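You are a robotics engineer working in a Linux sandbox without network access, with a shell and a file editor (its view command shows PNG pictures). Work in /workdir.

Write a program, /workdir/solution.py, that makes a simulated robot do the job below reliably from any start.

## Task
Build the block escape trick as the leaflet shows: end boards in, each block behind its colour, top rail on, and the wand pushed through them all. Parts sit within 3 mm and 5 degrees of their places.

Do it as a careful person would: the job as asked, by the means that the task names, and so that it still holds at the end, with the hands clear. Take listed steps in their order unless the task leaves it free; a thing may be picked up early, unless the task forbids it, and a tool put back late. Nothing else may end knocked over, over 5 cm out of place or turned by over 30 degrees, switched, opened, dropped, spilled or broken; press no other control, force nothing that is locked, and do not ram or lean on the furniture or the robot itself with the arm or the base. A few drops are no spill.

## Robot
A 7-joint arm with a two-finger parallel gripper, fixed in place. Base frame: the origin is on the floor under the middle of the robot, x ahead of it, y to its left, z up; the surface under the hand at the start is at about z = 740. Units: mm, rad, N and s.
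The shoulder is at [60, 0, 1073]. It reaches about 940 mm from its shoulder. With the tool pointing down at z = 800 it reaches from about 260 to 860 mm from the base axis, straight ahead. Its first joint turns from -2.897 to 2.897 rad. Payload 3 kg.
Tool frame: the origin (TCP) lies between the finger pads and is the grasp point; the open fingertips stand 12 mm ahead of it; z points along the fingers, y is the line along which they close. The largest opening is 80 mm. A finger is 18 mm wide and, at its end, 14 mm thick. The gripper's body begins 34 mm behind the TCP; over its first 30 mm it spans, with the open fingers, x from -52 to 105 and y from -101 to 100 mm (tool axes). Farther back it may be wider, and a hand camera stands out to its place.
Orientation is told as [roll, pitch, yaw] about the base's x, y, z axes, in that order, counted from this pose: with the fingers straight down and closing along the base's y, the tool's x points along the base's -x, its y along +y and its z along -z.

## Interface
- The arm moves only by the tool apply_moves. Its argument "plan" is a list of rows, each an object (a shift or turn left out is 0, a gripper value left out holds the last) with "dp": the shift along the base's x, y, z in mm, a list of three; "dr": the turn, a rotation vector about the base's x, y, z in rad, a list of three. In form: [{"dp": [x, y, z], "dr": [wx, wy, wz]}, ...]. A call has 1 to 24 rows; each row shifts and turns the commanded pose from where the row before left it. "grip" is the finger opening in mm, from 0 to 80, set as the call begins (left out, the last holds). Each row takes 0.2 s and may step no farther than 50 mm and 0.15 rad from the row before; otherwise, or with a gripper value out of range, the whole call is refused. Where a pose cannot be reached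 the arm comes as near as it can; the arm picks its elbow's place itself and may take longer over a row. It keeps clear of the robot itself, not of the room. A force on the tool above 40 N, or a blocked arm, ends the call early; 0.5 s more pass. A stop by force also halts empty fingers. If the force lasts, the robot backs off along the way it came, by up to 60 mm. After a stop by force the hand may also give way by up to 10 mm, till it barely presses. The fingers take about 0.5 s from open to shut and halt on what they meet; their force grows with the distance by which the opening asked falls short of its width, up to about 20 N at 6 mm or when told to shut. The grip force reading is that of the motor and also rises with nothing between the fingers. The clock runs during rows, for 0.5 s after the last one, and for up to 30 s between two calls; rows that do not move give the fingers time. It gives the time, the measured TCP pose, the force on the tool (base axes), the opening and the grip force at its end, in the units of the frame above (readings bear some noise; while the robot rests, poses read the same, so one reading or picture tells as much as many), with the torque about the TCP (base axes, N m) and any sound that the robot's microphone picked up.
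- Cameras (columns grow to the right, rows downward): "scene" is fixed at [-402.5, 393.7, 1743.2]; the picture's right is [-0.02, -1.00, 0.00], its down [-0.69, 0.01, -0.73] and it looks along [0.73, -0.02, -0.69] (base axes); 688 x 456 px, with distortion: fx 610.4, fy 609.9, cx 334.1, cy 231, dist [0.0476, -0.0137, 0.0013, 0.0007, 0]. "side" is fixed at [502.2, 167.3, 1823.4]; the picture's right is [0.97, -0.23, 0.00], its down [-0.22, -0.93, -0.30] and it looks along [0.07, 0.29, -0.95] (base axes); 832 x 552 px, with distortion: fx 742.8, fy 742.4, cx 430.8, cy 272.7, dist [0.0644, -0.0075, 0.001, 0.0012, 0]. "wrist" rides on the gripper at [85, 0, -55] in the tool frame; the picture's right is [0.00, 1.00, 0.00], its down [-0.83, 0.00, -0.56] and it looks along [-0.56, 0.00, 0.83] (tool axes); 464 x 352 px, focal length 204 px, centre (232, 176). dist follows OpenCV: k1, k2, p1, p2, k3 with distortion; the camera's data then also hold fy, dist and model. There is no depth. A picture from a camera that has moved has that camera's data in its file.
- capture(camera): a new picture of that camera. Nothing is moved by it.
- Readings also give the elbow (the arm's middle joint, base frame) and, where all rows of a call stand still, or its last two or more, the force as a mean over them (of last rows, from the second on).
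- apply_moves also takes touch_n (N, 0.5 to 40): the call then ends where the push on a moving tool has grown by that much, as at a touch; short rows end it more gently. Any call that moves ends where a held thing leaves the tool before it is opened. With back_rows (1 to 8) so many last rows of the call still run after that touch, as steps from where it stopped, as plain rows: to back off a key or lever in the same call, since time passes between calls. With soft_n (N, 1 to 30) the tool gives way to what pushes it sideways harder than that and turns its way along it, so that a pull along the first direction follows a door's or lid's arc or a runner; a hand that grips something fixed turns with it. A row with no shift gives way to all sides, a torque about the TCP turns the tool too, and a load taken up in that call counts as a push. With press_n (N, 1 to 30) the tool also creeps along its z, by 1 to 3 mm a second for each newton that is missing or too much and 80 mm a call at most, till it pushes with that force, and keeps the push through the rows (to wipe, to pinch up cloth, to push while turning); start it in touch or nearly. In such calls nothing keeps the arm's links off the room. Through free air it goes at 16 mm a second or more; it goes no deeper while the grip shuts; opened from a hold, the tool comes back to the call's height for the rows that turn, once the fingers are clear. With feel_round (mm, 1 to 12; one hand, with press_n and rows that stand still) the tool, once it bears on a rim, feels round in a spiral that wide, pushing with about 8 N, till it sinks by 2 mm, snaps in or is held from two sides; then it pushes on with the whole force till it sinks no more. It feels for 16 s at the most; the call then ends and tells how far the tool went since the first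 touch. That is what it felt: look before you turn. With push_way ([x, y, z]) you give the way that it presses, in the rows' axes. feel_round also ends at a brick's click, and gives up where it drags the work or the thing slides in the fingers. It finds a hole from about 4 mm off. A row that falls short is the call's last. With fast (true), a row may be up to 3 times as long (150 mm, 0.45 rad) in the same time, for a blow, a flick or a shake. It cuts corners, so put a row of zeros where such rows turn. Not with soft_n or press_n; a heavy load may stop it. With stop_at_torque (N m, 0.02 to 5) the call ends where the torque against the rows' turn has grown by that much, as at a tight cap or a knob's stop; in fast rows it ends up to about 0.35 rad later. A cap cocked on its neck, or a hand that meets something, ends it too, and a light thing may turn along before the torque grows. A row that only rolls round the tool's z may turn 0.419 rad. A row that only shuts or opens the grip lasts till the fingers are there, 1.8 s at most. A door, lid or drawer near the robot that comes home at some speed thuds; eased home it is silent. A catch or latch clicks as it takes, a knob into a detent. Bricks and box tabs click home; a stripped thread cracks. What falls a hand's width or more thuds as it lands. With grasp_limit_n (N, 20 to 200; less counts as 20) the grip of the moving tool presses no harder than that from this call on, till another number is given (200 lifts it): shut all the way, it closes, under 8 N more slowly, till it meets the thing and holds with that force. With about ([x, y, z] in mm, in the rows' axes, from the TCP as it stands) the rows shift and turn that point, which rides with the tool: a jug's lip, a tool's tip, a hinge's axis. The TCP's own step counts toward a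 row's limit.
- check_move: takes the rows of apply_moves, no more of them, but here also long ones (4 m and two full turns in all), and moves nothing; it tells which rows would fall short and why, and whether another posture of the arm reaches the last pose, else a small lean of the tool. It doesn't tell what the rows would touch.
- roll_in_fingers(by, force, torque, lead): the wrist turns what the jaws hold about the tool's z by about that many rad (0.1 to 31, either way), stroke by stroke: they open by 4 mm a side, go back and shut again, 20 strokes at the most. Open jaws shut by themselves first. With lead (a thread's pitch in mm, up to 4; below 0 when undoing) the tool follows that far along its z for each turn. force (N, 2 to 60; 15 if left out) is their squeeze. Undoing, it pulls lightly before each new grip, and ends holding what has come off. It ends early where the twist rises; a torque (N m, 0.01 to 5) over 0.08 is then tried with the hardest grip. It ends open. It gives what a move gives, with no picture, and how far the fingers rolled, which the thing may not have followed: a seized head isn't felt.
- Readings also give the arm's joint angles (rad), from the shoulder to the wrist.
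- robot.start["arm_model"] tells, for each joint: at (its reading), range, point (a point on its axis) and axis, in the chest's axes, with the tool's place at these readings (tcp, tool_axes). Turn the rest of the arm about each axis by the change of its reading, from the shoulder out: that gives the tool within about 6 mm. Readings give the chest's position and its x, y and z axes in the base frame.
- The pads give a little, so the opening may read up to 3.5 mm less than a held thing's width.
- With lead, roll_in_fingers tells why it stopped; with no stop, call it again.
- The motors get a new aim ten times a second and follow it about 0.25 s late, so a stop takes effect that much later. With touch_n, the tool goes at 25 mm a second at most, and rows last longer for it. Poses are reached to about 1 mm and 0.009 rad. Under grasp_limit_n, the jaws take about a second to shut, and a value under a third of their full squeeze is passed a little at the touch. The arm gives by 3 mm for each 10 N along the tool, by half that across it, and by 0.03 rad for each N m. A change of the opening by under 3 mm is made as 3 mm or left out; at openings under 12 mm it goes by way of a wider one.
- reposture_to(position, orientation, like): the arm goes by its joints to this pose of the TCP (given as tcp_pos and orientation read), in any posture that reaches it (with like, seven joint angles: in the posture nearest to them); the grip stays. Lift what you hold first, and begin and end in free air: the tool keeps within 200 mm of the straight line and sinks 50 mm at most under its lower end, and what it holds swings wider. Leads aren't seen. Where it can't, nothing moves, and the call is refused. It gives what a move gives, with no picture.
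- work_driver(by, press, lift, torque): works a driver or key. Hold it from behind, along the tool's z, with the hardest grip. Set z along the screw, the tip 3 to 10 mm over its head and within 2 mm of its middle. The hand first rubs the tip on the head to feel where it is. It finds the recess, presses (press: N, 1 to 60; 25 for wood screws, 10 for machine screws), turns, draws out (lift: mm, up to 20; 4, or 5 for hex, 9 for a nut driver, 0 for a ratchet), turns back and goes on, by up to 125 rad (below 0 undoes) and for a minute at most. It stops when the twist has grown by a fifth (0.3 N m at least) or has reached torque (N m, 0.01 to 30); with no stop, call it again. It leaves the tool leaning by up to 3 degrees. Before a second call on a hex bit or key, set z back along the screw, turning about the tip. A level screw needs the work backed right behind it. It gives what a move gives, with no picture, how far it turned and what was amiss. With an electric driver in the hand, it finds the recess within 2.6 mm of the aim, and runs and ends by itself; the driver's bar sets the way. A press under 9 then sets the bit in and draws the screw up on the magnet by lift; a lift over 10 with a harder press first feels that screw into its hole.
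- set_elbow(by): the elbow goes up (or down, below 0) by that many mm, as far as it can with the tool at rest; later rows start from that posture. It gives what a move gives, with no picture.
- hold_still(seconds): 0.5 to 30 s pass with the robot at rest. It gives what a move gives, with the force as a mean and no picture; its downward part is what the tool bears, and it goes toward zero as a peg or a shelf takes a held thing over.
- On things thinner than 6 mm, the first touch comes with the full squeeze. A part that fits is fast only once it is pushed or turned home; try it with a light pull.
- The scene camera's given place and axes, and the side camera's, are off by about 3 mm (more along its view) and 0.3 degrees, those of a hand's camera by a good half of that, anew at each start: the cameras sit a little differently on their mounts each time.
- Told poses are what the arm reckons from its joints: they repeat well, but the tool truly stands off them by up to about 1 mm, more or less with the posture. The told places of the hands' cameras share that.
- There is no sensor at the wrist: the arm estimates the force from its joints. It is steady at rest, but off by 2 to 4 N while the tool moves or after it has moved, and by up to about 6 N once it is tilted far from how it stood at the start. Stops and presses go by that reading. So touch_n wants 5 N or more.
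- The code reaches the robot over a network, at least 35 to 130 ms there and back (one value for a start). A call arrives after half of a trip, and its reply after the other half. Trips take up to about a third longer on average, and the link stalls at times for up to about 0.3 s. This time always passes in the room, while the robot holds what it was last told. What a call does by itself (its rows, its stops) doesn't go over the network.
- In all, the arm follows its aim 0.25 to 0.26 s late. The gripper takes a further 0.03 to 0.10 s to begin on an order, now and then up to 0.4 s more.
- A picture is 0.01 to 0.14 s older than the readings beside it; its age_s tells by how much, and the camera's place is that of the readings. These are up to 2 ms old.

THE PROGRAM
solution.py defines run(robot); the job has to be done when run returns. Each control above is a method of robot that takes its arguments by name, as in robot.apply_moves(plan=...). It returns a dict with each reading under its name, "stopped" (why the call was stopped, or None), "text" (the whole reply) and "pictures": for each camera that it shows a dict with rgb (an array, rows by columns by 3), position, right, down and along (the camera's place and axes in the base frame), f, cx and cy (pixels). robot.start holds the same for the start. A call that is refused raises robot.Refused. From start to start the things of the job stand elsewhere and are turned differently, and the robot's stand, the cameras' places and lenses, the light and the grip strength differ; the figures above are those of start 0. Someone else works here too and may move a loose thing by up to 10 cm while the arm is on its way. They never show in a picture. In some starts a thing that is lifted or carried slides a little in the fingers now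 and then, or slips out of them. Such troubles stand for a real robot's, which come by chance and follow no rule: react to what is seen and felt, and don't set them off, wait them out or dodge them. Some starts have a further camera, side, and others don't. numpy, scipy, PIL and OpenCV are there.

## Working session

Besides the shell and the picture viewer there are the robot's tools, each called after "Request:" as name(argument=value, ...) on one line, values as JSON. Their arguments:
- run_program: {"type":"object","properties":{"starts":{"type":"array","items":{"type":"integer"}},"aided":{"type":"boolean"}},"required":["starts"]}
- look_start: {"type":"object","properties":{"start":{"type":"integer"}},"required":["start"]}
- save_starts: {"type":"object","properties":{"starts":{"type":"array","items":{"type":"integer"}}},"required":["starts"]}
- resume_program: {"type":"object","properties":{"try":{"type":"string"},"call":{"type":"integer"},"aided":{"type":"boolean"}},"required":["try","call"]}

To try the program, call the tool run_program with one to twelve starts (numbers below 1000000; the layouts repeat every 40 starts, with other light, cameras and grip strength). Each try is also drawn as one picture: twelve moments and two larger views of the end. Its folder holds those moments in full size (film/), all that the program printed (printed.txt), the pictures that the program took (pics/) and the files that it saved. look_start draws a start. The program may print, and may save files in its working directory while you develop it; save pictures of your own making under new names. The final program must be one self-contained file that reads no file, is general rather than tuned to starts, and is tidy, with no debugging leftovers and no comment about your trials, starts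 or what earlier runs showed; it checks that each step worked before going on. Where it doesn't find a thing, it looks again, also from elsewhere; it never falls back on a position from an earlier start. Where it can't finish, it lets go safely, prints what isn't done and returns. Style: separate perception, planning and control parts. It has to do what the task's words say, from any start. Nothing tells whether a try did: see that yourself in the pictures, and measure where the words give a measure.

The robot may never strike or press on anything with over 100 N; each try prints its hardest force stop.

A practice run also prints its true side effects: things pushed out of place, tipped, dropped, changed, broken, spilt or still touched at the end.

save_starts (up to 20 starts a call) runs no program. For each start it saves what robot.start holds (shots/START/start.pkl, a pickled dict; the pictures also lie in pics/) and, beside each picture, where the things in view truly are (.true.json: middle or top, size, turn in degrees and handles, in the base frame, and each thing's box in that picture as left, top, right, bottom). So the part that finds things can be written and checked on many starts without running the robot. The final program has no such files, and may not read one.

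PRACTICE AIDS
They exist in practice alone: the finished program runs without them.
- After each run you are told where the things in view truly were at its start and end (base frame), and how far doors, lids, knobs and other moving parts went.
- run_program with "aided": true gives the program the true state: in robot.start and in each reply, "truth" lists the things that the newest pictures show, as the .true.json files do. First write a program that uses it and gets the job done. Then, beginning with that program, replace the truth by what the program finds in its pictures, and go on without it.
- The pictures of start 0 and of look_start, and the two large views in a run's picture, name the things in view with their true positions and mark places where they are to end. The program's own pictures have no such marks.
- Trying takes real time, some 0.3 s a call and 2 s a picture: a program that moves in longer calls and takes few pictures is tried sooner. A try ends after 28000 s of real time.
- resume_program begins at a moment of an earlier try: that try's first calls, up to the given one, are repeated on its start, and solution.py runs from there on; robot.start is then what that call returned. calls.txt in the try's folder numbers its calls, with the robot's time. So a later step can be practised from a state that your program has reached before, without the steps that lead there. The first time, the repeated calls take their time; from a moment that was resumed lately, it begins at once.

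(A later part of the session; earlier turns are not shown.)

```bash
cd /workdir; cat src/20_perception.py
```

```text
# ======================================================================================
# Perception
# ======================================================================================

LINEAR = ((np.arange(256) / 255) ** 2.2).astype(np.float32)
DARKEST = 0.004
OAK = np.array([1.48, 1.0, 0.49], np.float32)

# Colour in white light; how much white glare may add to it; its spread; its least and greatest log brightness.
PALETTE = {
    'yellow': ((1.0, 0.7, 0.025), 0.1, 0.04, -3, 9),
    'red': ((1.0, 0.048, 0.06), 0.3, 0.045, -4, 9),
    'green': ((0.11, 1.0, 0.27), 0.25, 0.045, -4.3, 9),
    'blue': ((0.033, 0.17, 1.0), 0.4, 0.05, -4, 9),
    'orange': ((1.0, 0.23, 0.018), 0.12, 0.035, -3.5, 9),
    'purple': ((0.41, 0.15, 1.0), 0.5, 0.045, -3.5, 9),
    'oak': ((1.0, 0.625, 0.26), 0.25, 0.035, -2.5, 9),
    'teak': ((1.0, 0.49, 0.15), 0.05, 0.03, -2.5, 0.7),
    'walnut': ((1.0, 0.46, 0.26), 2.5, 0.035, -3.5, -0.5),
    'baize': ((0.25, 1.0, 0.67), 1.5, 0.05, -9, -1.4),
    'black': ((1.0, 1.0, 1.0), 0.0, 0.05, -9, -1.3),
    'grey': ((1.0, 0.92, 0.75), 9.0, 0.03, -1.8, 9),
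    'white': ((1.0, 0.95, 0.86), 9.0, 0.035, -0.3, 9),
}


def pick(image, pixels, outside=cv2.BORDER_REPLICATE):
    """The values of an image at these pixels, which have any shape (..., 2)."""
    flat = np.asarray(pixels, np.float32).reshape(-1, 2)
    padded = np.concatenate([flat, np.zeros((1024 - len(flat) % 1024, 2), np.float32)]).reshape(-1, 1024, 2)
    values = cv2.remap(image, padded, None, cv2.INTER_LINEAR, borderMode=outside)
    return values.reshape((-1,) + image.shape[2:])[:len(flat)].reshape(pixels.shape[:-1] + image.shape[2:])


def blurred(image, sigma):
    return cv2.GaussianBlur(image, (0, 0), sigma)


def chroma(light):
    """Hue and saturation as a point of a plane that has white at its origin."""
    roots = np.sqrt(np.asarray(light, np.float32))
    return roots / roots.sum(-1, keepdims=True) @ np.array([[0.866, 0.5], [-0.866, 0.5], [0, -1]], np.float32)


def hue_chart(colour):
    """How well each cell of the chroma plane suits a colour, with glare on it or warmed by light from the table."""
    light, glare, spread = PALETTE[colour][:3]
    warmths = np.linspace(0, 0.8, 5) if colour in BLOCKS else [0]
    shades = chroma([(np.array(light) + white) * OAK ** warmth
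                     for warmth in warmths for white in glare * np.linspace(0, 1, 16) ** 2])
    cells = np.stack(np.meshgrid(*[np.arange(2 * CHART) / CHART - 1] * 2), -1)
    miss = np.min([((cells - shade) ** 2).sum(2) for shade in shades], axis=0)
    return np.exp(-0.5 * miss / spread ** 2).astype(np.float32)


CHART = 80
CHARTS = {colour: hue_chart(colour) for colour in PALETTE}


def colour_cast(views):
    """The colour of the light, from the table, which is the commonest warm colour in the pictures."""
    light = np.concatenate([view.light[20:220:3, 100:360:3].reshape(-1, 3) for view in views]) + 0.1 * DARKEST
    warmth = np.log(light[:, 1] / light[:, 2])
    table = light[warmth > np.percentile(warmth, 85) - 0.3]
    return np.median(table / table[:, 1:2], axis=0) / OAK


class View:
    """A picture of the hand's camera, with the places of the camera and of the hand with what it holds."""

    def __init__(self, picture, tool, gap, mount, cast=1.0, held=Boxes()):
        axes = np.column_stack([picture[key] for key in ('right', 'down', 'along')])
        self.told = frame(*Rotation.from_matrix(axes).as_matrix().T, picture['position'])
        self.pose = self.told @ mount
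        self.tool, self.cast = tool, cast
        self.focal = picture['f']
        self.centre = np.array([picture['cx'], picture['cy']]) - 0.5
        self.light = LINEAR[picture['rgb']]
        self.size = np.array(self.light.shape[1::-1])
        self.hand = (fingers(gap) + PALM + held).at(tool)
        self.free = self.beside_hand()
        self.level = np.median(self.light[self.free > 0].mean(1))

    @property
    def eye(self):
        return self.pose[:3, 3]

    def pixels(self, seen):
        """The pixels of points that are given in the camera's frame."""
        return seen[..., :2] * (self.focal / np.maximum(seen[..., 2:], 1)) + self.centre.astype(seen.dtype)

    def project(self, points):
        return self.pixels(carry(inverse(self.pose), points))

    def frames(self, pixels, margin=3):
        return ((pixels > margin) & (pixels < self.size - 1 - margin)).all(-1)

    def beside_hand(self):
        free = np.ones(self.light.shape[:2], np.float32)
        for corners in self.project(self.hand.grown(1.0).corners()).reshape(-1, 8, 2):
            cv2.fillConvexPoly(free, cv2.convexHull(np.round(corners).astype(np.int32)), 0)
        return free

    def hues(self):
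        """For each pixel, its cell in the hue charts and its log brightness."""
        light = blurred(self.light, 0.8) / np.float32(self.cast * self.level) + 0.01
        return (chroma(light) + 1) * CHART, np.log(light.mean(2))

    def likeness(self, colour):
        """How well each pixel has that colour, from 0 to 1."""
        if colour == 'vivid':
            return np.max([self.likeness(name) for name in BLOCKS], axis=0)
        cells, brightness = self.hues()
        beyond = brightness - np.clip(brightness, *PALETTE[colour][3:])
        return pick(CHARTS[colour], cells) * np.exp(-0.5 * (beyond / 0.3) ** 2)

    def evidence(self, colour, sigma):
        """A blurred map of a colour or, without one, of the edges' doubled angle; then whether it is in sight."""
        return self.layers(colour, 2 ** (round(2 * np.log2(np.clip(sigma, 0.7, 16))) / 2))

    @functools.lru_cache(maxsize=30)
    def layers(self, colour, sigma):
        if colour:
            layers = [blurred(self.likeness(colour), sigma)]
        else:
            smooth = np.log(blurred(self.light, sigma) + DARKEST)
            dx, dy = (cv2.Sobel(smooth, -1, k, 1 - k, scale=(sigma + 0.5) / 8) for k in (1, 0))
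            xx, xy, yy = ((first * second) @ np.ones(3, np.float32) for first, second in ((dx, dx), (dx, dy), (dy, dy)))
            layers = [layer / (xx + yy + 0.15 ** 2) for layer in (yy - xx, -2 * xy)]
        return cv2.merge([layer * self.free for layer in layers] + [self.free])


def worth_of(group, eyes):
    """The worth of the samples as seen from these eyes, which are given in the same frame."""
    a, b = (eyes @ group[key].T - (group['point'] * group[key]).sum(1) for key in ('face', 'other'))
    squareness = np.minimum(a, b) / np.linalg.norm(eyes, axis=1, keepdims=True)
    return np.clip(4 * squareness - 0.6, 0, 1) * group['crease'] + (a * b < 0) * group['outline']


def rate(shape, poses, views, blur, thin=1, blockers=Boxes()):
    """For each pose: how much the pictures speak for the shape there, and the worth of the samples in sight."""
    gain, sight = np.zeros((2, len(poses)))
    for view in views:
        seen = (inverse(view.pose) @ poses).astype(np.float32)
        depth = seen[:, 2, 3]
        margin = -shape.radius * view.focal / np.maximum(depth, 1)[:, None]
        chosen = np.nonzero((depth > 0) & view.frames(view.pixels(seen[:, :3, 3]), margin))[0]
        for part in np.array_split(chosen, len(chosen) // 1500 + 1) if len(chosen) else ():
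            axes, centres = seen[part, :3, :3], seen[part, None, :3, 3]
            eyes = -(centres @ axes)[:, 0]
            sigma = blur * view.focal / max(np.median(depth[chosen]), 60)
            for colour, group in [(None, shape.edges[::thin]), *shape.colours.items()]:
                points = group['point'] @ axes.transpose(0, 2, 1) + centres
                worth = worth_of(group, eyes) * ~blockers.hide(carry(poses[0], group['point']), view.eye)
                if colour:
                    found = pick(view.evidence(colour, 0.7 * sigma), view.pixels(points), cv2.BORDER_CONSTANT)
                    value = found[..., 0] - (0.7 if colour == 'oak' else 0.35) * (worth > 0) * found[..., 1]
                    worth = worth * shape.colour_worth
                else:
                    run = group['tangent'] @ axes.transpose(0, 2, 1)
                    u, v = (run[..., k] * points[..., 2] - points[..., k] * run[..., 2] for k in (0, 1))
                    size = u * u + v * v + 1e-6
                    out = group['radius'][:, None] * unit(group['face'] + group['other']) @ axes.transpose(0, 2, 1)
                    found = pick(view.evidence(None, sigma), view.pixels(points + out), cv2.BORDER_CONSTANT)
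                    value = ((u * u - v * v) * found[..., 0] + 2 * u * v * found[..., 1]) / size - 0.2 * found[..., 2]
                    worth = worth * thin
                gain[part] += (worth * value).sum(1)
                sight[part] += (np.maximum(worth, 0) * found[..., -1]).sum(1)
    return gain, sight


def spun(poses, moves, angles, axis=Z):
    """Each pose with each pair of a shift and a turn about its own origin, as an array (poses, pairs, 4, 4)."""
    result = np.repeat(poses[:, None], len(moves), axis=1)
    result[..., :3, :3] = Rotation.from_rotvec(np.outer(angles, axis)).as_matrix() @ result[..., :3, :3]
    result[..., :3, 3] += moves
    return result


def resting_poses(shape, places, step, rests):
    """Ways for the shape to lie on the table at these places, turned in steps that move its corners by about step."""
    poses = []
    for rest in rests:
        halves = shape.distance(rest, turn(Z * np.pi) @ rest)[1] < 0.1
        period = np.pi if halves else 2 * np.pi
        angles = np.linspace(0, period, int(period * max(shape.radius / step, 3)) + 1, endpoint=False)
        moves = np.column_stack([places, np.full(len(places), TABLE)])
        poses.append(spun(spun(rest[None], np.zeros((len(angles), 3)), angles)[0], moves, np.zeros(len(moves))))
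    return np.concatenate([p.reshape(-1, 4, 4) for p in poses])


def disc(centre, radius, step):
    grid = np.mgrid[-radius:radius + 0.1:step, -radius:radius + 0.1:step].reshape(2, -1).T
    return grid[np.linalg.norm(grid, axis=1) <= radius + 0.1] + centre[:2]


class Ground:
    """The height of the table, or of what stands on it, at each place."""
    CELL, EXTENT = 2.0, 1200.0

    def __init__(self, boxes=Boxes()):
        self.heights = np.full([int(2 * self.EXTENT / self.CELL)] * 2, TABLE, np.float32)
        for corners in sorted(boxes.corners().reshape(-1, 8, 3), key=lambda c: c[:, 2].max()):
            cv2.fillConvexPoly(self.heights, cv2.convexHull(self.cells(corners)), corners[:, 2].max())

    def cells(self, points):
        return np.clip(np.round((points[..., :2] + self.EXTENT) / self.CELL), 0, len(self.heights) - 1).astype(np.int32)

    def settle(self, shape, poses):
        """The poses, raised or lowered till the shape lies on the ground; long things bridge the gaps."""
        reach = max(shape.solids.halves[0, 0] - 20, 0)
        cells = self.cells(poses[..., None, :3, 3] + np.arange(-reach, reach + 1, 9)[:, None] * poses[..., None, :3, 0])
        below = (poses[..., 2, :3] @ shape.solids.corners().T).min(-1)
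        poses[..., 2, 3] = self.heights[cells[..., 1], cells[..., 0]].max(-1) - below
        return poses


def search(shape, poses, step, views, count=60, ground=None, axes=np.eye(3), blockers=Boxes()):
    """The best few of these poses, each improved by ever finer steps in the plane of the first two axes."""
    gain, _ = rate(shape, poses, views, 0.5 * step, 1 + len(shape.edges) // 70, blockers)
    order, best = np.argsort(-gain)[:3000], []
    while len(order) and len(best) < count:
        best.append(poses[order[0]])
        change = poses[order] - best[-1]
        unlike = np.abs(change[:, :3, 3]).max(1) + shape.radius * np.abs(change[:, :3, :3]).max((1, 2))
        order = order[unlike > 2 * step]
    best = np.array(best)
    moves = np.array(list(itertools.product((0, -1, 1), repeat=3)), float)
    while step > 0.7:
        step *= 0.7
        tried = spun(best, step * moves[:, :2] @ axes[:, :2].T, step * moves[:, 2] / shape.radius, axes[:, 2])
        if ground:
            ground.settle(shape, tried)
        gain = rate(shape, tried.reshape(-1, 4, 4), views, 0.5 * step, 2, blockers)[0].reshape(len(best), -1)
        order = np.argsort(-gain.max(1))[:max(4, 2 * len(best) // 3)]
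        best = tried[order, gain.argmax(1)[order]]
    return best


class Contour:
    """The edges that a shape at a pose shows in a view, and the edges of the picture near them."""

    def __init__(self, shape, pose, view, blockers, reach):
        edges = placed(shape.edges, pose)
        ray = unit(view.eye - edges['point'])
        facing = np.stack([(ray * edges[key]).sum(1) for key in ('face', 'other')])
        both = facing.min(0) > 0.03
        worth = np.where(both, edges['crease'], edges['outline']) * (facing.max(0) > 0.1)
        out = edges['face'] + edges['other']
        across = unit(np.cross(ray, edges['tangent']))
        across *= np.where((across * out).sum(1, keepdims=True) < 0, -1, 1)
        points = edges['point'] + edges['radius'][:, None] * np.where(both[:, None], unit(out), across)
        pixels = view.project(points)
        tangents = view.project(points + edges['tangent']) - pixels
        distance = np.linalg.norm(points - view.eye, axis=1)
        keep = (worth > 0) & view.frames(pixels) & (np.linalg.norm(tangents, axis=1) * distance > 0.25 * view.focal)
        keep &= ~(blockers + view.hand.grown(0.7)).hide(points + ray * 1.5, view.eye)
        if len(shape.solids.poses) > 1:
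            keep &= ~shape.solids.at(pose).grown(-0.6).hide(points, view.eye)
        self.view, self.index = view, np.nonzero(keep)[0]
        self.points, self.pixels, self.worth = points[keep], pixels[keep], worth[keep]
        self.tangents = unit(tangents[keep])
        self.normals = self.tangents @ np.array([[0, 1], [-1, 0]])
        self.offsets, self.strengths = self.steps_across(reach)

    def steps_across(self, reach):
        """How far from each sample the picture has steps of colour (in pixels), and how clear they are."""
        span = np.arange(-reach - 1.5, reach + 1.51, 0.5)
        grid = self.pixels[:, None] + span[:, None] * self.normals[:, None]
        profile = sum(pick(self.view.light, grid + k * self.tangents[:, None]) for k in (-1.3, 0, 1.3)) / 3
        level = profile.mean(1, keepdims=True) + DARKEST
        slope = np.linalg.norm((profile[:, 4:] - profile[:, :-4] + profile[:, 3:-1] - profile[:, 1:-3]) / level, axis=2)
        before, peak, after = slope[:, :-2], slope[:, 1:-1], slope[:, 2:]
        offsets = span[3:-3] + np.clip(0.25 * (after - before) / np.maximum(2 * peak - before - after, 1e-6), -0.3, 0.3)
        return offsets, (peak >= before) * (peak > after) * peak ** 2 / (peak ** 2 + 0.6 ** 2)

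    def slopes(self, origin):
        """How the samples move along their normals as the thing moves, and as the camera does."""
        axes = self.view.pose[:3, :3]
        seen = (self.points - self.view.eye) @ axes
        depthwise = -(self.normals * seen[:, :2]).sum(1) / seen[:, 2]
        own = np.column_stack([self.normals, depthwise]) * self.view.focal / seen[:, 2:]
        base = own @ axes.T
        return np.hstack([base, np.cross(self.points - origin, base), -own, -np.cross(seen, own)])


def slack(shifts, turns, axes=np.eye(3)):
    """The stiffness that holds a pose to within so many mm along, and degrees about, the axes."""
    both = np.kron(np.eye(2), axes)
    return both @ np.diag(np.concatenate([shifts, np.multiply(turns, DEG)]) ** -2.0) @ both.T


RESTING = slack((10, 10, 1), (0.3, 0.3, 10))
ASKEW = slack((10, 10, 6), (15, 15, 10))
RIGID = slack([1e-3] * 3, [1e-4] * 3)


class Fit:
    """The pose of a shape that lays its edges on those of the pictures; the camera's mount may give too."""

    def __init__(self, shape, start, views, stiffness=RESTING, blockers=Boxes(), blur=2.0, mount=RIGID):
        self.pose, self.mount = start, np.zeros(6)
        prior = np.block([[stiffness, np.zeros((6, 6))], [np.zeros((6, 6)), mount]])
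        for width in np.geomspace(blur, 0.6, 4 + round(blur)):
            contours = [Contour(shape, self.pose, view, blockers, np.ceil(2.5 * width + 0.5)) for view in views]
            slopes = np.concatenate([c.slopes(self.pose[:3, 3]) for c in contours])
            offsets, strengths, worth = (np.concatenate([getattr(c, key) for c in contours])
                                         for key in ('offsets', 'strengths', 'worth'))
            so_far = np.concatenate([*difference(start, self.pose), self.mount])
            step = np.zeros(12)
            for _ in range(5):
                chance = strengths * np.exp(-0.5 * ((offsets - (slopes @ step)[:, None]) / width) ** 2)
                found = chance.sum(1)
                aims = (chance * offsets).sum(1) / (found + 1e-9)
                weights = worth * found / (found + 0.3) / max(width, 1.0) ** 2
                information = (slopes.T * weights) @ slopes + prior
                step = np.linalg.solve(information, slopes.T @ (weights * aims) - prior @ so_far)
            self.pose = displaced(self.pose, step[:3], step[3:6])
            self.mount += step[6:]
            for view in views:
                view.pose = view.pose @ shift(*step[6:9]) @ turn(step[9:])
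        self.contours, self.misses, self.weights = contours, aims - slopes @ step, weights
        self.seen = worth.sum()
        self.match = (worth * np.minimum(found, 1)).sum() / max(self.seen, 1e-9)
        self.spread = np.sqrt(np.diag(np.linalg.inv(information)))[:6]
```

```bash
cd /workdir; cat src/25_scene.py
```

```text
SEATED = 2.5, 4 * DEG


class Sighting:
    """How much the views speak for a shape at a pose: in all (gain), and for each sample in sight (quality)."""

    def __init__(self, shape, pose, views, blockers, match=0.0):
        (self.gain,), (self.sight,) = rate(shape, pose[None], views, 0.5, blockers=blockers)
        self.pose, self.match, self.quality = pose, match, self.gain / max(self.sight, 15)

    @staticmethod
    def of(shape, fit, views, blockers):
        """That of a fit or, if the views clearly bear it out better, that of one of its lookalikes."""
        match = fit.match if fit.seen > 15 else 0.0
        sightings = [Sighting(shape, fit.pose @ other, views, blockers, match) for other in shape.lookalikes]
        return max(sightings, key=lambda one: one.gain - 0.2 * one.sight + 2.0 * (one is sightings[0]))

    def beats(self, other, share, lead):
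        return self.gain > other.gain + share * abs(other.gain) + lead


def workplace(step):
    """Places on a grid over all that lies ahead of the robot."""
    places = disc(np.zeros(2), 1050, step)
    return places[(np.linalg.norm(places, axis=1) > 400) & (np.abs(np.arctan2(*places.T[::-1]) - 0.5) < 1.5)]


class Thing:
    def __init__(self, name, shape):
        self.name, self.shape = name, shape
        self.pose = self.seat = self.whereabouts = None
        self.views, self.places = [], []

    def lose(self, whereabouts):
        self.pose, self.seat, self.views, self.whereabouts = None, None, [], whereabouts[:2].copy()


class Scene:
    """What is known of the things on the table, and of the camera."""

    def __init__(self):
        self.plinth = Thing('plinth', PLINTH)
        self.block_tray, self.wand_tray = Thing('block tray', BLOCK_TRAY), Thing('wand tray', WAND_TRAY)
        self.basket, self.leaflet = Thing('basket', BASKET), Thing('leaflet', LEAFLET)
        self.boards = [Thing('end board', BOARD) for _ in range(2)]
        self.blocks = {colour: Thing(colour + ' block', shape) for colour, shape in BLOCKS.items()}
        self.rail, self.wand = Thing('top rail', RAIL), Thing('wand', WAND)
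        self.furniture = [self.plinth, self.block_tray, self.wand_tray, self.basket, self.leaflet]
        self.parts = [*self.blocks.values(), *self.boards, self.rail, self.wand]
        self.mount, self.cast = np.eye(4), 1.0
        self.overview = []

    def solids(self, *without):
        things = [t for t in self.furniture + self.parts if t.pose is not None and t not in without]
        return sum((t.shape.solids.at(t.pose) for t in things), Boxes())

    def blockers(self, *things):
        return self.solids(*things, self.block_tray, self.wand_tray).grown(-0.3)

    def seated(self):
        return [part for part in self.parts if part.seat is not None]

    def loose(self, *without):
        return [part for part in self.parts if part.seat is None and part.pose is not None and part not in without]

    def take_overview(self, views):
        self.overview, self.cast = views, colour_cast(views)
        for view in views:
            view.cast = self.cast

    def calibrate(self, views):
        """Finds how the camera truly sits on the hand, from views of the plinth from several sides."""
        pose = self.plinth.pose
        for group, blur, give in ((views + self.overview, 5, 2.5), (views, 2, 1.0)):
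            level = upright(*pose[:2, 3], TABLE + PLINTH_TOP, yaw_of(pose))
            fit = Fit(PLINTH, level, group, slack((10, 10, 0.1), (0.05, 0.05, 3)), blur=blur,
                      mount=slack([give] * 3, [0.08 * give] * 3))
            pose = fit.pose
        self.mount = inverse(views[0].told) @ views[0].pose
        for view in self.overview:
            view.pose = view.told @ self.mount
        self.plinth.pose, self.plinth.views = fit.pose, views
        return fit.match > 0.4

    def polish(self, thing, pose, views, blockers):
        """Fits a thing that is near this pose, level if it looks so."""
        shape = thing.shape
        best = Sighting.of(shape, Fit(shape, pose, views, RESTING, blockers, blur=2.5), views, blockers)
        if thing in self.parts:
            askew = Sighting.of(shape, Fit(shape, best.pose, views, ASKEW, blockers, blur=4), views, blockers)
            best = askew if askew.beats(best, 0.12, 3) else best
        return best

    def adopt(self, thing, poses, views, expected=False):
        """Takes the best of these poses for the thing's, if the views bear it out; where it is expected, edges will do."""
        blockers = self.blockers(thing)
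        best = max((self.polish(thing, pose, views, blockers) for pose in poses), key=lambda sighting: sighting.gain)
        if best.quality < thing.shape.least and not (expected and best.quality + best.match > 0.7):
            return False
        thing.pose, thing.views = best.pose, list(views)
        return True

    def locate(self, thing, views, centre=None, radius=140):
        """Searches the views for a thing, round a centre or everywhere, and in its places on the plinth."""
        if thing is self.plinth and self.seated():
            return self.locate_assembly(views, centre, radius)
        shape = thing.shape
        places = workplace(shape.step) if centre is None else disc(centre, radius, shape.step)
        poses = resting_poses(shape, places, 1.4 * shape.step, shape.rests)
        ground = None
        if thing is self.leaflet:
            poses = poses[(unit(poses[:, :2, 3]) * poses[:, :2, 1]).sum(1) > 0.5]
        elif thing in self.parts:
            ground = Ground(self.solids(thing))
            ground.settle(shape, poses)
        found = list(search(shape, poses, shape.step, views, ground=ground)[:3])
        if thing.places:
            seats = map(self.in_holes, range(-264, 265, 6)) if thing is self.wand else (p.pose for p in thing.places)
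            blockers = self.blockers(thing)
            found.append(max(seats, key=lambda seat: Sighting(shape, seat, views, blockers).gain))
        return self.adopt(thing, found, views)

    def nearby(self, shape, pose, views, blockers, axes=np.eye(3), step=3.0):
        """The best pose within a few steps of this one, in the plane of the first two axes."""
        moves = np.array(list(itertools.product((0, -1, 1, -2, 2, -3, 3), repeat=3))) * step
        angles = moves[:, 2] / shape.radius * 0.7
        poses = spun(pose[None], moves[:, :2] @ axes[:, :2].T, angles, axes[:, 2])[0]
        return search(shape, poses, step, views, count=8, axes=axes, blockers=blockers)[0]

    def track(self, thing, views):
        """Finds a thing again in new views; tells whether it still is about where it was, as far as they show."""
        before, earlier, blockers = thing.pose, thing.views[-2:], self.blockers(thing)
        if not self.adopt(thing, [before, self.nearby(thing.shape, before, views, blockers)], views, expected=True):
            return Sighting(thing.shape, before, views, blockers).sight < 20
        if earlier and np.linalg.norm(thing.pose[:3, 3] - before[:3, 3]) < 3:
            self.adopt(thing, [thing.pose], earlier + views, expected=True)
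        return True

    def in_sight(self, thing, view):
        corners = thing.shape.solids.at(thing.pose).corners()
        ahead = carry(inverse(view.pose), corners)[:, 2] > 0
        hidden = (self.blockers(thing) + view.hand).hide(corners + 2 * Z, view.eye)
        return np.mean(ahead & view.frames(view.project(corners)) & ~hidden) > 0.6

    def refresh(self, things, views):
        """Looks near by for those of the things that the views do not show where they are believed to be."""
        for thing in things:
            showing = [view for view in views if thing.pose is not None and self.in_sight(thing, view)]
            if not showing:
                continue
            shape, earlier, blockers = thing.shape, thing.views, self.blockers(thing)
            old = Sighting(shape, thing.pose, showing, blockers)
            if old.quality < 0.8 * shape.least and self.locate(thing, views, old.pose[:3, 3], 115):
                if Sighting(shape, thing.pose, views, blockers).gain < 1.5 * max(old.gain, 0) + 12:
                    thing.pose, thing.views = old.pose, earlier

    def assembly(self):
        """The plinth and the parts that are seated in it, as one shape."""
        members = [(thing.shape, inverse(self.plinth.pose) @ thing.pose) for thing in [self.plinth] + self.seated()]
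        return joined(members, PLINTH.step, least=0.18)

    def sight_assembly(self, whole, pose, views):
        return Sighting(whole, pose, views, self.blockers(self.plinth, *self.seated()) + whole.solids.at(pose).grown(-0.6))

    def locate_assembly(self, views, centre, radius):
        whole, blockers = self.assembly(), self.blockers(self.plinth, *self.seated())
        poses = resting_poses(whole, disc(centre, radius, whole.step), 1.4 * whole.step, whole.rests)
        fits = (Fit(whole, pose, views, RESTING, blockers) for pose in [self.plinth.pose, *search(whole, poses, whole.step, views)[:2]])
        best = max((self.sight_assembly(whole, fit.pose, views) for fit in fits), key=lambda sighting: sighting.gain)
        if best.quality < whole.least or best.gain < 20:
            return False
        self.move_plinth(best.pose)
        return True

    def track_plinth(self, views):
        """Fits the plinth anew, which takes up the arm's small errors in that posture; tells whether it was seen there."""
        stiffness = slack((1, 1, 0.7), (0.1, 0.1, 0.15))
        fit = Fit(PLINTH, self.plinth.pose, views, stiffness, self.blockers(self.plinth))
        if fit.match > 0.45 and apart(fit.pose, self.plinth.pose)[0] < 2.5:
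            self.move_plinth(fit.pose)
        return self.sight_assembly(self.assembly(), self.plinth.pose, views).quality > 0.26

    def move_plinth(self, pose):
        for part in self.seated():
            part.pose, part.views = pose @ inverse(self.plinth.pose) @ part.pose, []
        self.plinth.pose = pose

    def in_holes(self, offset):
        """The pose of the wand as it lies in the holes, so far off the middle."""
        return self.plinth.pose @ shift(offset, 0, WAND_Z)

    def wand_offset(self):
        return (inverse(self.plinth.pose) @ self.wand.pose)[0, 3]

    def seat_of(self, part):
        """The place that a part is in, if any; the wand has its place once its tip is in a hole."""
        if part is self.wand:
            axis = carry(inverse(self.in_holes(0)) @ part.pose, np.outer(np.linspace(-WAND_END, WAND_END, 50), X))
            inmost = axis[np.abs(axis[:, 0]).argmin()]
            inside = abs(inmost[0]) < SLOT_X and np.hypot(*inmost[1:]) < 7 and abs(unit(axis[-1] - axis[0])[0]) > 0.98
            return part.places[0] if inside else None
        return next((p for p in part.places if np.less(part.shape.distance(part.pose, p.pose), SEATED).all()), None)

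    def track_held(self, thing, view):
        """Finds how a thing sits between the fingers, where it may have slid or swung."""
        shape, axes, blockers = thing.shape, view.tool[:3, :3], self.blockers(thing)
        slid = self.nearby(shape, thing.pose, [view], blockers, axes[:, [2, 0, 1]], step=4.0)
        firm = Fit(shape, thing.pose, [view], slack((1, 0.3, 0.7), (0.5, 0.7, 0.2), axes), blockers)
        loose = Fit(shape, slid, [view], slack((3, 0.5, 3), (5, 4, 0.5), axes), blockers, blur=3)
        firm, loose = (Sighting.of(shape, fit, [view], blockers) for fit in (firm, loose))
        best = loose if loose.beats(firm, 0.08, 2) else firm
        if best.quality + best.match < 0.5:
            return False
        thing.pose = best.pose
        return True

    def dot_colours(self):
        """The colours of the plinth's dots, from one end to the other."""
        dots = carry(self.plinth.pose, [(x, DOT_Y, PLINTH_TOP) for x in POCKET_X])
        votes = sum(np.array([pick(view.evidence(colour, 1), view.project(dots), cv2.BORDER_CONSTANT)[:, 0]
                              for colour in BLOCKS]) for view in self.plinth.views)
        order = max(itertools.permutations(range(6)), key=lambda rows: votes[rows, range(6)].sum())
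        return [list(BLOCKS)[row] for row in order]

    def bare_table(self, places, radius):
        """Which of the places have bare table all round them in the overview."""
        points = np.insert(places[:, None] + disc(np.zeros(2), radius, radius / 2), 2, TABLE, axis=2)
        seen = sum(pick(view.evidence('oak', 3), view.project(points), cv2.BORDER_CONSTANT) for view in self.overview)
        return (seen[..., 0] > 0.4 * np.maximum(seen[..., 1], 0.5)).all(1)
```

```bash
cd /workdir; cat src/30_planning.py
```

```text
# ======================================================================================
# Planning
# ======================================================================================

SHOULDER = np.array([60.0, 0.0])
COLUMN = (Boxes.rod(TABLE, 930, 82) + Boxes.rod(930, 1250, 135)).at(shift(*SHOULDER) @ turn(-Y * QUARTER))
ROOM = COLUMN + Boxes.spanning((-1500, 1500, -1500, 1500, TABLE - 100, TABLE), (-400, 60, -100, 100, TABLE, 1250))
STANDOFF, LIFT, RELEASE = 70.0, 45.0, 9.0
CRUISE, SURVEY_CLEAR = TABLE + 125, TABLE + 335
MOST_LEAN = 57 * DEG


def polar(poses):
    """Poses of the tool as radius, azimuth, height, yaw against the azimuth, pitch and roll."""
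    out = poses[..., :2, 3] - SHOULDER
    azimuth = np.arctan2(out[..., 1], out[..., 0])
    axes = poses @ TOOL_DOWN
    twist = wrap(np.arctan2(axes[..., 1, 0], axes[..., 0, 0]) - azimuth - 45 * DEG) + 45 * DEG
    pitch, roll = -np.arcsin(np.clip(axes[..., 2, 0], -1, 1)), np.arctan2(axes[..., 2, 1], axes[..., 2, 2])
    return np.stack([np.linalg.norm(out, axis=-1), azimuth, poses[..., 2, 3], twist, pitch, roll], -1)


def from_polar(rows):
    return np.array([tool_pose([*(SHOULDER + radius * np.array([np.cos(azimuth), np.sin(azimuth)])), z],
                               azimuth + twist, pitch, roll) for radius, azimuth, z, twist, pitch, roll in rows])


def moved(poses, offsets):
    result = np.array(poses)
    result[..., :3, 3] += offsets
    return result


def lean(tools):
    return np.arccos(np.clip(-tools[..., 2, 2], -1, 1))


def effort(starts, goals):
    """A small cost of going from poses to others, by which a plan that is under way is kept."""
    change = np.abs(polar(goals) - polar(starts))
    return 0.1 * change[..., 3] + 0.5 * (change @ (1, 600, 1, 100, 100, 100) > 25)


def outward(point):
    """The azimuth of a point as seen from the shoulder."""
    return np.arctan2(*(point[:2] - SHOULDER)[::-1])


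def heading_of(picture):
    """The azimuth of the place on the table that a fixed camera looks at."""
    eye, along = np.array(picture['position']), np.array(picture['along'])
    return np.arctan2(*(eye + along * (TABLE - eye[2]) / along[2])[1::-1])


def survey_sweeps(heading):
    """Poses from which the camera looks straight down from high up: a first sweep, and two for a second look."""
    def pose(azimuth, radius):
        azimuth = heading + azimuth * DEG
        tool = tool_pose((0, 0, 0), azimuth + QUARTER, CAMERA_TILT)
        return moved(tool, (radius * np.cos(azimuth), radius * np.sin(azimuth), 1170) - (tool @ CAMERA_MOUNT)[:3, 3])

    return [[pose(azimuth, radius) for azimuth in azimuths]
            for radius, azimuths in ((650, (-32, -5, 22, 48)), (560, (62, 35, 8, -19)), (690, (-50, -20, 10, 40)))]


class Reach:
    """The arm's kinematics, with its elbow up."""

    def __init__(self, model, chest, home):
        self.points, self.axes = carry(chest, model['point']), unit(np.array(model['axis']) @ chest[:3, :3].T)
        self.home, self.at = home, np.array(model['at'])
        self.low, self.high = np.array(model['range']).T
        self.low[3], self.high[3], self.low[5] = 0.72, 3.0, 0.1

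    def forward(self, angles):
        poses = np.tile(np.eye(4), (len(angles), 1, 1))
        axes, points = [], []
        for axis, point, change in zip(self.axes, self.points, (angles - self.at).T):
            axes.append(poses[:, :3, :3] @ axis)
            points.append(poses[:, :3, :3] @ point + poses[:, :3, 3])
            link = np.tile(np.eye(4), (len(angles), 1, 1))
            link[:, :3, :3] = Rotation.from_rotvec(np.outer(change, axis)).as_matrix()
            link[:, :3, 3] = point - link[:, :3, :3] @ point
            poses = poses @ link
        poses = poses @ self.home
        return poses, np.concatenate([np.cross(axes, poses[:, :3, 3] - points) / 300, axes], 2).transpose(1, 2, 0)

    def margin(self, goals):
        """How far the joints stay from their limits at these poses; below 0 where one is out of reach."""
        change = polar(goals) - polar(self.home)
        angles = np.tile([self.at[0], 0.3, 0, 1.9, 0, 0.9, self.at[6]], (len(goals), 1))
        angles[:, 0] += change[:, 1]
        angles[:, 6] -= change[:, 3]
        for _ in range(14):
            poses, jacobian = self.forward(angles)
            jacobian[:, :, 2] = 0
            turns = Rotation.from_matrix(goals[:, :3, :3] @ poses[:, :3, :3].transpose(0, 2, 1)).as_rotvec()
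            miss = np.hstack([(goals - poses)[:, :3, 3] / 300, turns])
            across = jacobian.transpose(0, 2, 1)
            step = (across @ np.linalg.solve(jacobian @ across + 1e-3 * np.eye(6), miss[..., None]))[..., 0]
            angles += step / np.maximum(1, 2 * np.abs(step).max(1, keepdims=True))
            angles[:, 3] = np.maximum(angles[:, 3], 0.6)
        margin = np.minimum(angles - self.low, self.high - angles).min(1)
        return np.where(np.linalg.norm(miss, axis=1) < 0.005, margin, -1.0)


GRASP = np.dtype([('pose', 'f8', (4, 4)), ('width', 'f8'), ('cost', 'f8')])


def pinches(axis, width, point, depths, cost=0.0, pitches=(0, 10, 20, 35, 45), roll=0.0):
    """Poses of the tool in a part's frame that close along an axis; depths tell how far the TCP stays back."""
    square = np.roll(axis, 1)
    angles = sorted({(quarter + way * pitch) % 360 for quarter in (0, 90, 180, 270) for pitch in pitches for way in (-1, 1)})
    found = []
    for angle, way, (depth, extra) in itertools.product(angles, (-1, 1), depths.items()):
        ahead = turn(axis * angle * DEG)[:3, :3] @ square
        pose = frame(np.cross(way * axis, ahead), way * axis, ahead, point) @ turn(X * roll * DEG) @ shift(z=-depth)
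        found.append((pose, width, cost + extra))
    return np.array(found, GRASP)


def clear_of(shape, grasps):
    grasps = np.concatenate(grasps)
    return grasps[HAND_BODY.clearance(grasps['pose'], shape.solids) > 5]


def block_grasps(shape):
    depths = {6: 0.0, 9: 0.6, 3: 0.6}
    return clear_of(shape, [pinches(axis, CUBE, 0 * X, depths, cost) for axis, cost in ((X, 1.5), (Y, 0), (Z, 0))])


def board_grasps():
    return clear_of(BOARD, [pinches(X, 12, 7 * Z, {2: 0.0, 6: 0.5}), pinches(Y, 44, 3 * Z, {3: 1.0, 8: 1.3})])


def rail_grasps():
    """The rail is best held near its middle, with the camera over a mortise; a rolled grasp adds reach."""
    groups = []
    for x, roll in itertools.product((0, -30, 30, -55, 55, -66, 66, -106, 106, -120, 120), (0, -4, 4, -8, 8, -12, 12, -15, 15)):
        depths = {4: 0.0, 6.5: 0.5} if not roll else {5: 0.0, 8: 0.8}
        group = pinches(Y, 38 + 0.15 * abs(roll), x * X, depths, 0.4 * abs(roll) + 2 * bool(roll), (0, 10, 20), roll)
        towards = x * np.sign(group['pose'][:, 0, 0])
        group['cost'] += (abs(x) / 75) ** 3 + 1.5 * (towards < 45)
        groups.append(group[np.abs(group['pose'][:, 2, 2]) > 0.8])
    return clear_of(RAIL, groups)


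def wand_grasps(offsets, rolls, price):
    groups = [pinches(Y, 12, way * x * X, {4: 0.0}, price * x ** 2, (0, 10, 20, 30)) for x in offsets for way in (-1, 1)]
    grasps = np.concatenate([group[group['pose'][:, 2, 2] < -0.8] for group in groups])
    rolled = [grasps.copy() for _ in rolls]
    for group, roll in zip(rolled, rolls):
        group['pose'] = turn(X * roll * DEG) @ group['pose']
    return clear_of(WAND, rolled)


GRASPS = {BOARD: board_grasps(), RAIL: rail_grasps(), WAND: wand_grasps((5, 30, 60, 110), range(-30, 31, 10), 80 ** -2),
          **{shape: block_grasps(shape) for shape in BLOCKS.values()}}
PUSHING_GRASPS = wand_grasps((30, 60, 90, 115, 130, 139, 143, 146), range(-20, 21, 10), 0)


class Load:
    """A thing in the hand, and the grasp that holds it."""

    def __init__(self, thing, grasp):
        self.thing, self.grasp = thing, grasp.copy()

    def allow_for(self, error):
        """Takes in that part of the tool's error in grasping which the closing fingers do not take out."""
        move, spin = difference(np.eye(4), error)
        self.grasp['pose'] = self.grasp['pose'] @ shift(move[0], 0, move[2]) @ turn(Y * spin[1])

    def pose(self, tool):
        return tool @ inverse(self.grasp['pose'])

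    def solids(self):
        return self.thing.shape.solids.at(self.pose(np.eye(4)))


def body(gap, load):
    """The hand and what it holds, in the tool frame."""
    hand = HAND_BODY + fingers(gap)
    return hand + load.solids() if load else hand


class Place:
    """Where a part is to be let go: a pose in the frame of an anchor, or of the base without one.

    The part comes in straight from hover mm back, and is between the walls that take it for the last entry mm.
    """

    def __init__(self, anchor, local, hover, entry, back=Z, cost=0.0):
        self.anchor, self.local, self.local_back = anchor, local, back
        self.hover, self.entry, self.cost, self.misses = hover, entry, cost, 0

    @property
    def pose(self):
        return self.anchor.pose @ self.local if self.anchor else self.local

    @property
    def back(self):
        return self.anchor.pose[:3, :3] @ self.local_back if self.anchor else self.local_back


def assign_places(scene):
    """Gives each part its places on the plinth, and returns the parts in the leaflet's steps."""
    plinth, colours = scene.plinth, scene.dot_colours()
    slots = [Place(plinth, shift(way * SLOT_X, 0, BOARD_Z), hover=45, entry=12) for way in (-1, 1)]
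    for board in scene.boards:
        board.places = slots
    for x, colour in zip(POCKET_X, colours):
        scene.blocks[colour].places = [Place(plinth, shift(x, 0, BLOCK_Z), hover=48, entry=5)]
    scene.rail.places = [Place(plinth, shift(z=RAIL_Z), hover=28, entry=13.5)]
    scene.wand.places = [Place(plinth, shift(way * out, 0, BLOCK_Z), hover=SLOT_X + 28 + WAND_END - out,
                               entry=SLOT_X + 6 + WAND_END - out, back=way * X, cost=out / 40 - 0.5 * way)
                         for way in (-1, 1) for out in (93, 123, 153, 183)]
    blocks = list(scene.blocks.values())
    return [scene.boards, blocks[:3], blocks[3:], [scene.rail], [scene.wand]]


class Planner:
    def __init__(self, scene, reach):
        self.scene, self.reach = scene, reach
        self.failed = []

    def obstacles(self, *without):
        """The room and the things in it; those that are only roughly known are taken as larger."""
        rough = (self.scene.basket, self.scene.leaflet)
        bulky = sum((t.shape.solids.at(t.pose).grown(5) for t in rough if t.pose is not None), ROOM)
        return bulky + self.scene.solids(*rough, *without)

    def failures(self, poses):
        """How often the hand has failed to get to each of these poses."""
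        return sum((np.abs((poses - pose) * (60, 60, 60, 1)).max((-1, -2)) < 8 for pose in self.failed), np.zeros(poses.shape[:-2]))

    def strain(self, stops, widths, wider, obstacles):
        """How awkward each row of tool poses is for the hand and the arm; infinite where it cannot be done."""
        count = stops.shape[1]
        cost = 2.5 * lean(stops[:, 0]) + 3 * lean(stops[:, 0]) ** 2 + 2.0 * self.failures(stops).max(1)

        def charge(chosen, measure, least, ample, price):
            chosen = chosen & np.isfinite(cost)
            if chosen.any():
                room = measure(stops[chosen].reshape(-1, 4, 4)).reshape(-1, count).min(1)
                lack = np.maximum(ample - room, 0) / (ample - least)
                cost[chosen] += np.where(room < least, np.inf, price * (lack + 2 * lack ** 4))

        for width in np.unique(widths):
            charge(widths == width, lambda poses: fingers(width, wider).clearance(poses, obstacles, 4.0), 0, 4, 1.2)
        charge(True, lambda poses: HAND_BODY.clearance(poses, obstacles, 10.0), 1, 10, 1.2)
        charge(True, self.reach.margin, 0, 0.15, 0.6)
        return cost

    def picking(self, thing, pose, grasps):
        """The cost of each grasp on a thing that lies at a pose, and the best opening for it."""
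        tools = pose @ grasps['pose']
        stops = np.stack([tools @ shift(z=-back) for back in (0, 25, STANDOFF)] + [moved(tools, LIFT * Z)], 1)
        obstacles, wider = self.obstacles(thing), np.array([14, 9, 6])
        costs = np.array([self.strain(stops, grasps['width'], w, obstacles) + 0.1 * (14 - w) for w in wider])
        return costs.min(0) + grasps['cost'], grasps['width'] + wider[costs.argmin(0)]

    def is_free(self, thing, place):
        scene, solids = self.scene, thing.shape.solids
        return (all(part.seat is not place for part in scene.seated())
                and solids.clearance(place.pose, scene.solids(thing, *scene.seated(), *scene.furniture))[0] > 0
                and solids.clearance(moved(place.pose, place.back * place.hover), self.obstacles(thing))[0] > 3)

    def placing(self, thing, places, grasps):
        """For each grasp: the least cost of letting the thing go at one of the places, which, and the tool's pose."""
        obstacles, symmetries = self.obstacles(thing), np.array(thing.shape.symmetries)
        best, which, goals = np.full(len(grasps), np.inf), np.zeros(len(grasps), int), np.zeros((len(grasps), 4, 4))
        for index, place in enumerate(places):
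            tools = place.pose @ symmetries[:, None] @ grasps['pose']
            way, grasp = np.nonzero(lean(tools) < (33 * DEG if thing.shape is WAND else MOST_LEAN))
            if not len(way) or not self.is_free(thing, place):
                continue
            tools = tools[way, grasp]
            hovers = moved(tools, place.back * place.hover)
            stops = np.stack([tools, (tools + hovers) / 2, hovers, moved(hovers, LIFT * Z), tools @ shift(z=-STANDOFF)], 1)
            cost = (self.strain(stops, grasps['width'][grasp], RELEASE, obstacles) + place.cost
                    + effort(thing.pose @ grasps['pose'][grasp], hovers))
            for k in np.nonzero(np.isfinite(cost))[0]:
                if cost[k] < best[grasp[k]]:
                    best[grasp[k]], which[grasp[k]], goals[grasp[k]] = cost[k], index, tools[k]
        return best, which, goals

    def good_grasps(self, thing, pose, grasps, hand):
        """Those of the grasps that can be made on the thing at a pose, the easiest first, with costs and openings."""
        grasps = grasps[lean(pose @ grasps['pose']) < MOST_LEAN]
        cost, gaps = self.picking(thing, pose, grasps)
        cost += effort(hand, pose @ grasps['pose'] @ shift(z=-STANDOFF))
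        order = np.argsort(cost)[:min(np.isfinite(cost).sum(), 240)]
        return grasps[order], cost[order], gaps[order]

    def grasp(self, thing, hand, direct=True, indirect=True):
        """The grasp and the opening by which to take a part to its place or, failing that, to a spare place."""
        grasps, cost, gaps = self.good_grasps(thing, thing.pose, GRASPS[thing.shape], hand)
        if direct and len(grasps):
            total = cost + self.placing(thing, thing.places, grasps)[0]
            if np.isfinite(total.min()):
                return grasps[total.argmin()], gaps[total.argmin()]
        spare = self.spare_place(thing, grasps, cost) if indirect and len(grasps) else None
        return spare and (grasps[spare[1]], gaps[spare[1]])

    def hindrance(self, thing, hand):
        """A loose part that keeps the thing from being taken to its place, and that can be moved itself."""
        for part in sorted(self.scene.loose(thing), key=lambda p: apart(p.pose, thing.pose)[0]):
            pose, part.pose = part.pose, None
            helps = self.grasp(thing, hand)
            part.pose = pose
            if helps and self.grasp(part, hand, direct=False):
                return part
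        return None

    def spare_poses(self, thing):
        """Ways to set a thing down on bare table, those that are near and have room first."""
        shape, places = thing.shape, workplace(45)
        places = places[np.abs(np.linalg.norm(places - SHOULDER, axis=1) - 530) < 150]
        poses = resting_poses(shape, places[self.scene.bare_table(places, 50)], shape.radius / 4, shape.rests)
        ends = poses[:, None, :2, 3] + shape.solids.corners()[[0, 7]] @ poses[:, :2, :3].transpose(0, 2, 1)
        poses = poses[self.scene.bare_table(ends.reshape(-1, 2), 25).reshape(-1, 2).all(1)]
        room = shape.solids.clearance(poses, self.scene.solids(thing), 60.0)
        cost = np.linalg.norm(poses[:, :2, 3] - thing.pose[:2, 3], axis=1) - 6 * room
        return poses[[k for k in np.argsort(cost) if room[k] > 25]]

    def spare_place(self, thing, grasps, costs):
        """A place on the table from which the part can go on to its own, and which of the grasps serves it best."""
        onward = GRASPS[thing.shape].copy()
        onward['cost'] += self.placing(thing, thing.places, onward)[0]
        onward = onward[np.argsort(onward['cost'])[:min(np.isfinite(onward['cost']).sum(), 80)]]
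        poses = self.spare_poses(thing)
        poses = poses[(lean(poses[:, None] @ onward['pose']) < MOST_LEAN).any(1)]
        found = []
        for pose in poses[:90]:
            places = [Place(None, moved(pose, rise * Z), hover=LIFT, entry=0, cost=rise) for rise in (0, 4, 8)]
            cost, which, _ = self.placing(thing, places, grasps)
            best = (costs + cost).argmin()
            if np.isfinite(cost[best]):
                usable = onward[lean(pose @ onward['pose']) < MOST_LEAN]
                total = (costs + cost)[best] + self.picking(thing, pose, usable)[0].min()
                found += [(total, places[which[best]], best)] if np.isfinite(total) else []
            if len(found) == 8:
                break
        return min(found, key=lambda f: f[0])[1:] if found else None

    def place(self, load, places):
        """At which of the places to let go of the load, and the tool's pose there."""
        cost, which, goals = self.placing(load.thing, places, load.grasp[None])
        return (places[which[0]], goals[0]) if np.isfinite(cost[0]) else None

    def stroke(self, wand, hand):
        """For the wand that is part way in: a grasp on its free end, the opening, and the shift to push it by."""
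        way_home = -self.scene.wand_offset() * self.scene.plinth.pose[:3, 0]
        grasps, cost, gaps = self.good_grasps(wand, wand.pose, PUSHING_GRASPS, hand)
        options = []
        for share in np.linspace(1, 0.2, 5) if len(grasps) else ():
            tools = moved(wand.pose @ grasps['pose'], share * way_home)
            stops = np.stack([tools, moved(tools, -share * way_home / 2), tools @ shift(z=-STANDOFF)], 1)
            total = cost + self.strain(stops, grasps['width'], RELEASE, self.obstacles(wand)) + 8 * np.sqrt(1 - share)
            options += [(total.min(), total.argmin(), share)] if np.isfinite(total.min()) else []
        if not options:
            return None
        _, best, share = min(options)
        return grasps[best], gaps[best], share * way_home

    def viewpoint(self, target, distance, yaw, slant, load):
        """A pose from which the camera sees the target well, about from that distance, side and slant."""
        options = np.array(list(itertools.product(np.arange(-170, 181, 10) * DEG, (-22, -10, 0, 12, 25), (1, 1.3, 1.7, 2.3))))
        towards = np.array([-np.sin(25 * DEG), 0, np.cos(25 * DEG)])
        tools = np.array([tool_pose(target, yaw + side, pitch * DEG)
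                          @ shift(*(-CAMERA_MOUNT[:3, 3] - towards * distance * scale)) for side, pitch, scale in options])
        cost = np.abs(options[:, 0]) + 2 * np.abs((25 - options[:, 1]) * DEG - slant) + 2 * options[:, 2]
        cost += 2 * self.failures(tools)
        obstacles = self.obstacles(load and load.thing)
        tall = self.scene.solids(*self.scene.parts, self.scene.plinth, self.scene.block_tray, self.scene.wand_tray)
        cost += 3 * tall.hide((tools @ CAMERA_MOUNT)[:, :3, 3], np.asarray(target, float))
        fine = (body(MAX_GAP, load).clearance(tools, obstacles) > 20) & (self.reach.margin(tools) > 0.08)
        fine &= tools[:, 2, 3] > CRUISE - 25
        return tools[fine][cost[fine].argmin()] if fine.any() else None

    def path(self, start, goal, gap, load):
        """Poses that lead from one to another, over and round the things between, or None."""
        a, b = polar(start), polar(goal)
        routes = [[a, b]] if apart(start, goal)[0] < 60 or min(a[2], b[2]) > CRUISE else []
        for rise, (inner, outer) in itertools.product((-30, 0, 40, 90, 160), ((0, 999), (400, 640), (400, 500))):
            top = max(a[2], b[2], CRUISE + rise) + max(rise, 0) / 2
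            routes.append([a, *([np.clip(end[0], inner, outer), end[1], top, *end[3:]] for end in (a, b)), b])
        obstacles, hand = self.obstacles(load and load.thing), body(gap, load)
        least = min(6, hand.clearance([start, goal], obstacles).min() - 1)
        rated = []
        for route in routes:
            rows = [a]
            for p, q in zip(np.array(route), np.array(route[1:])):
                run = np.linalg.norm((q - p)[:3] * (1, max(p[0], q[0]), 1))
                spin = np.linalg.norm([(q - p)[1] + (q - p)[3], *(q - p)[4:]])
                rows += list(np.linspace(p, q, int(np.ceil(max(run / 36, spin / 0.13))) + 1)[1:])
            poses = from_polar(rows + [b] * (len(rows) == 1))
            room = hand.clearance(poses, obstacles, 28.0)
            if room.min() > least:
                low = np.maximum(CRUISE - poses[:, 2, 3], 0) / 30
                rated.append((len(poses) + low.sum() + 6 * (((28 - room) / 14) ** 2).sum(), poses))
        for _, poses in sorted(rated, key=lambda r: r[0]):
            if len(poses) < 3 or self.reach.margin(poses[1:-1]).min() > -0.02:
                return poses[1:]
        return None
```

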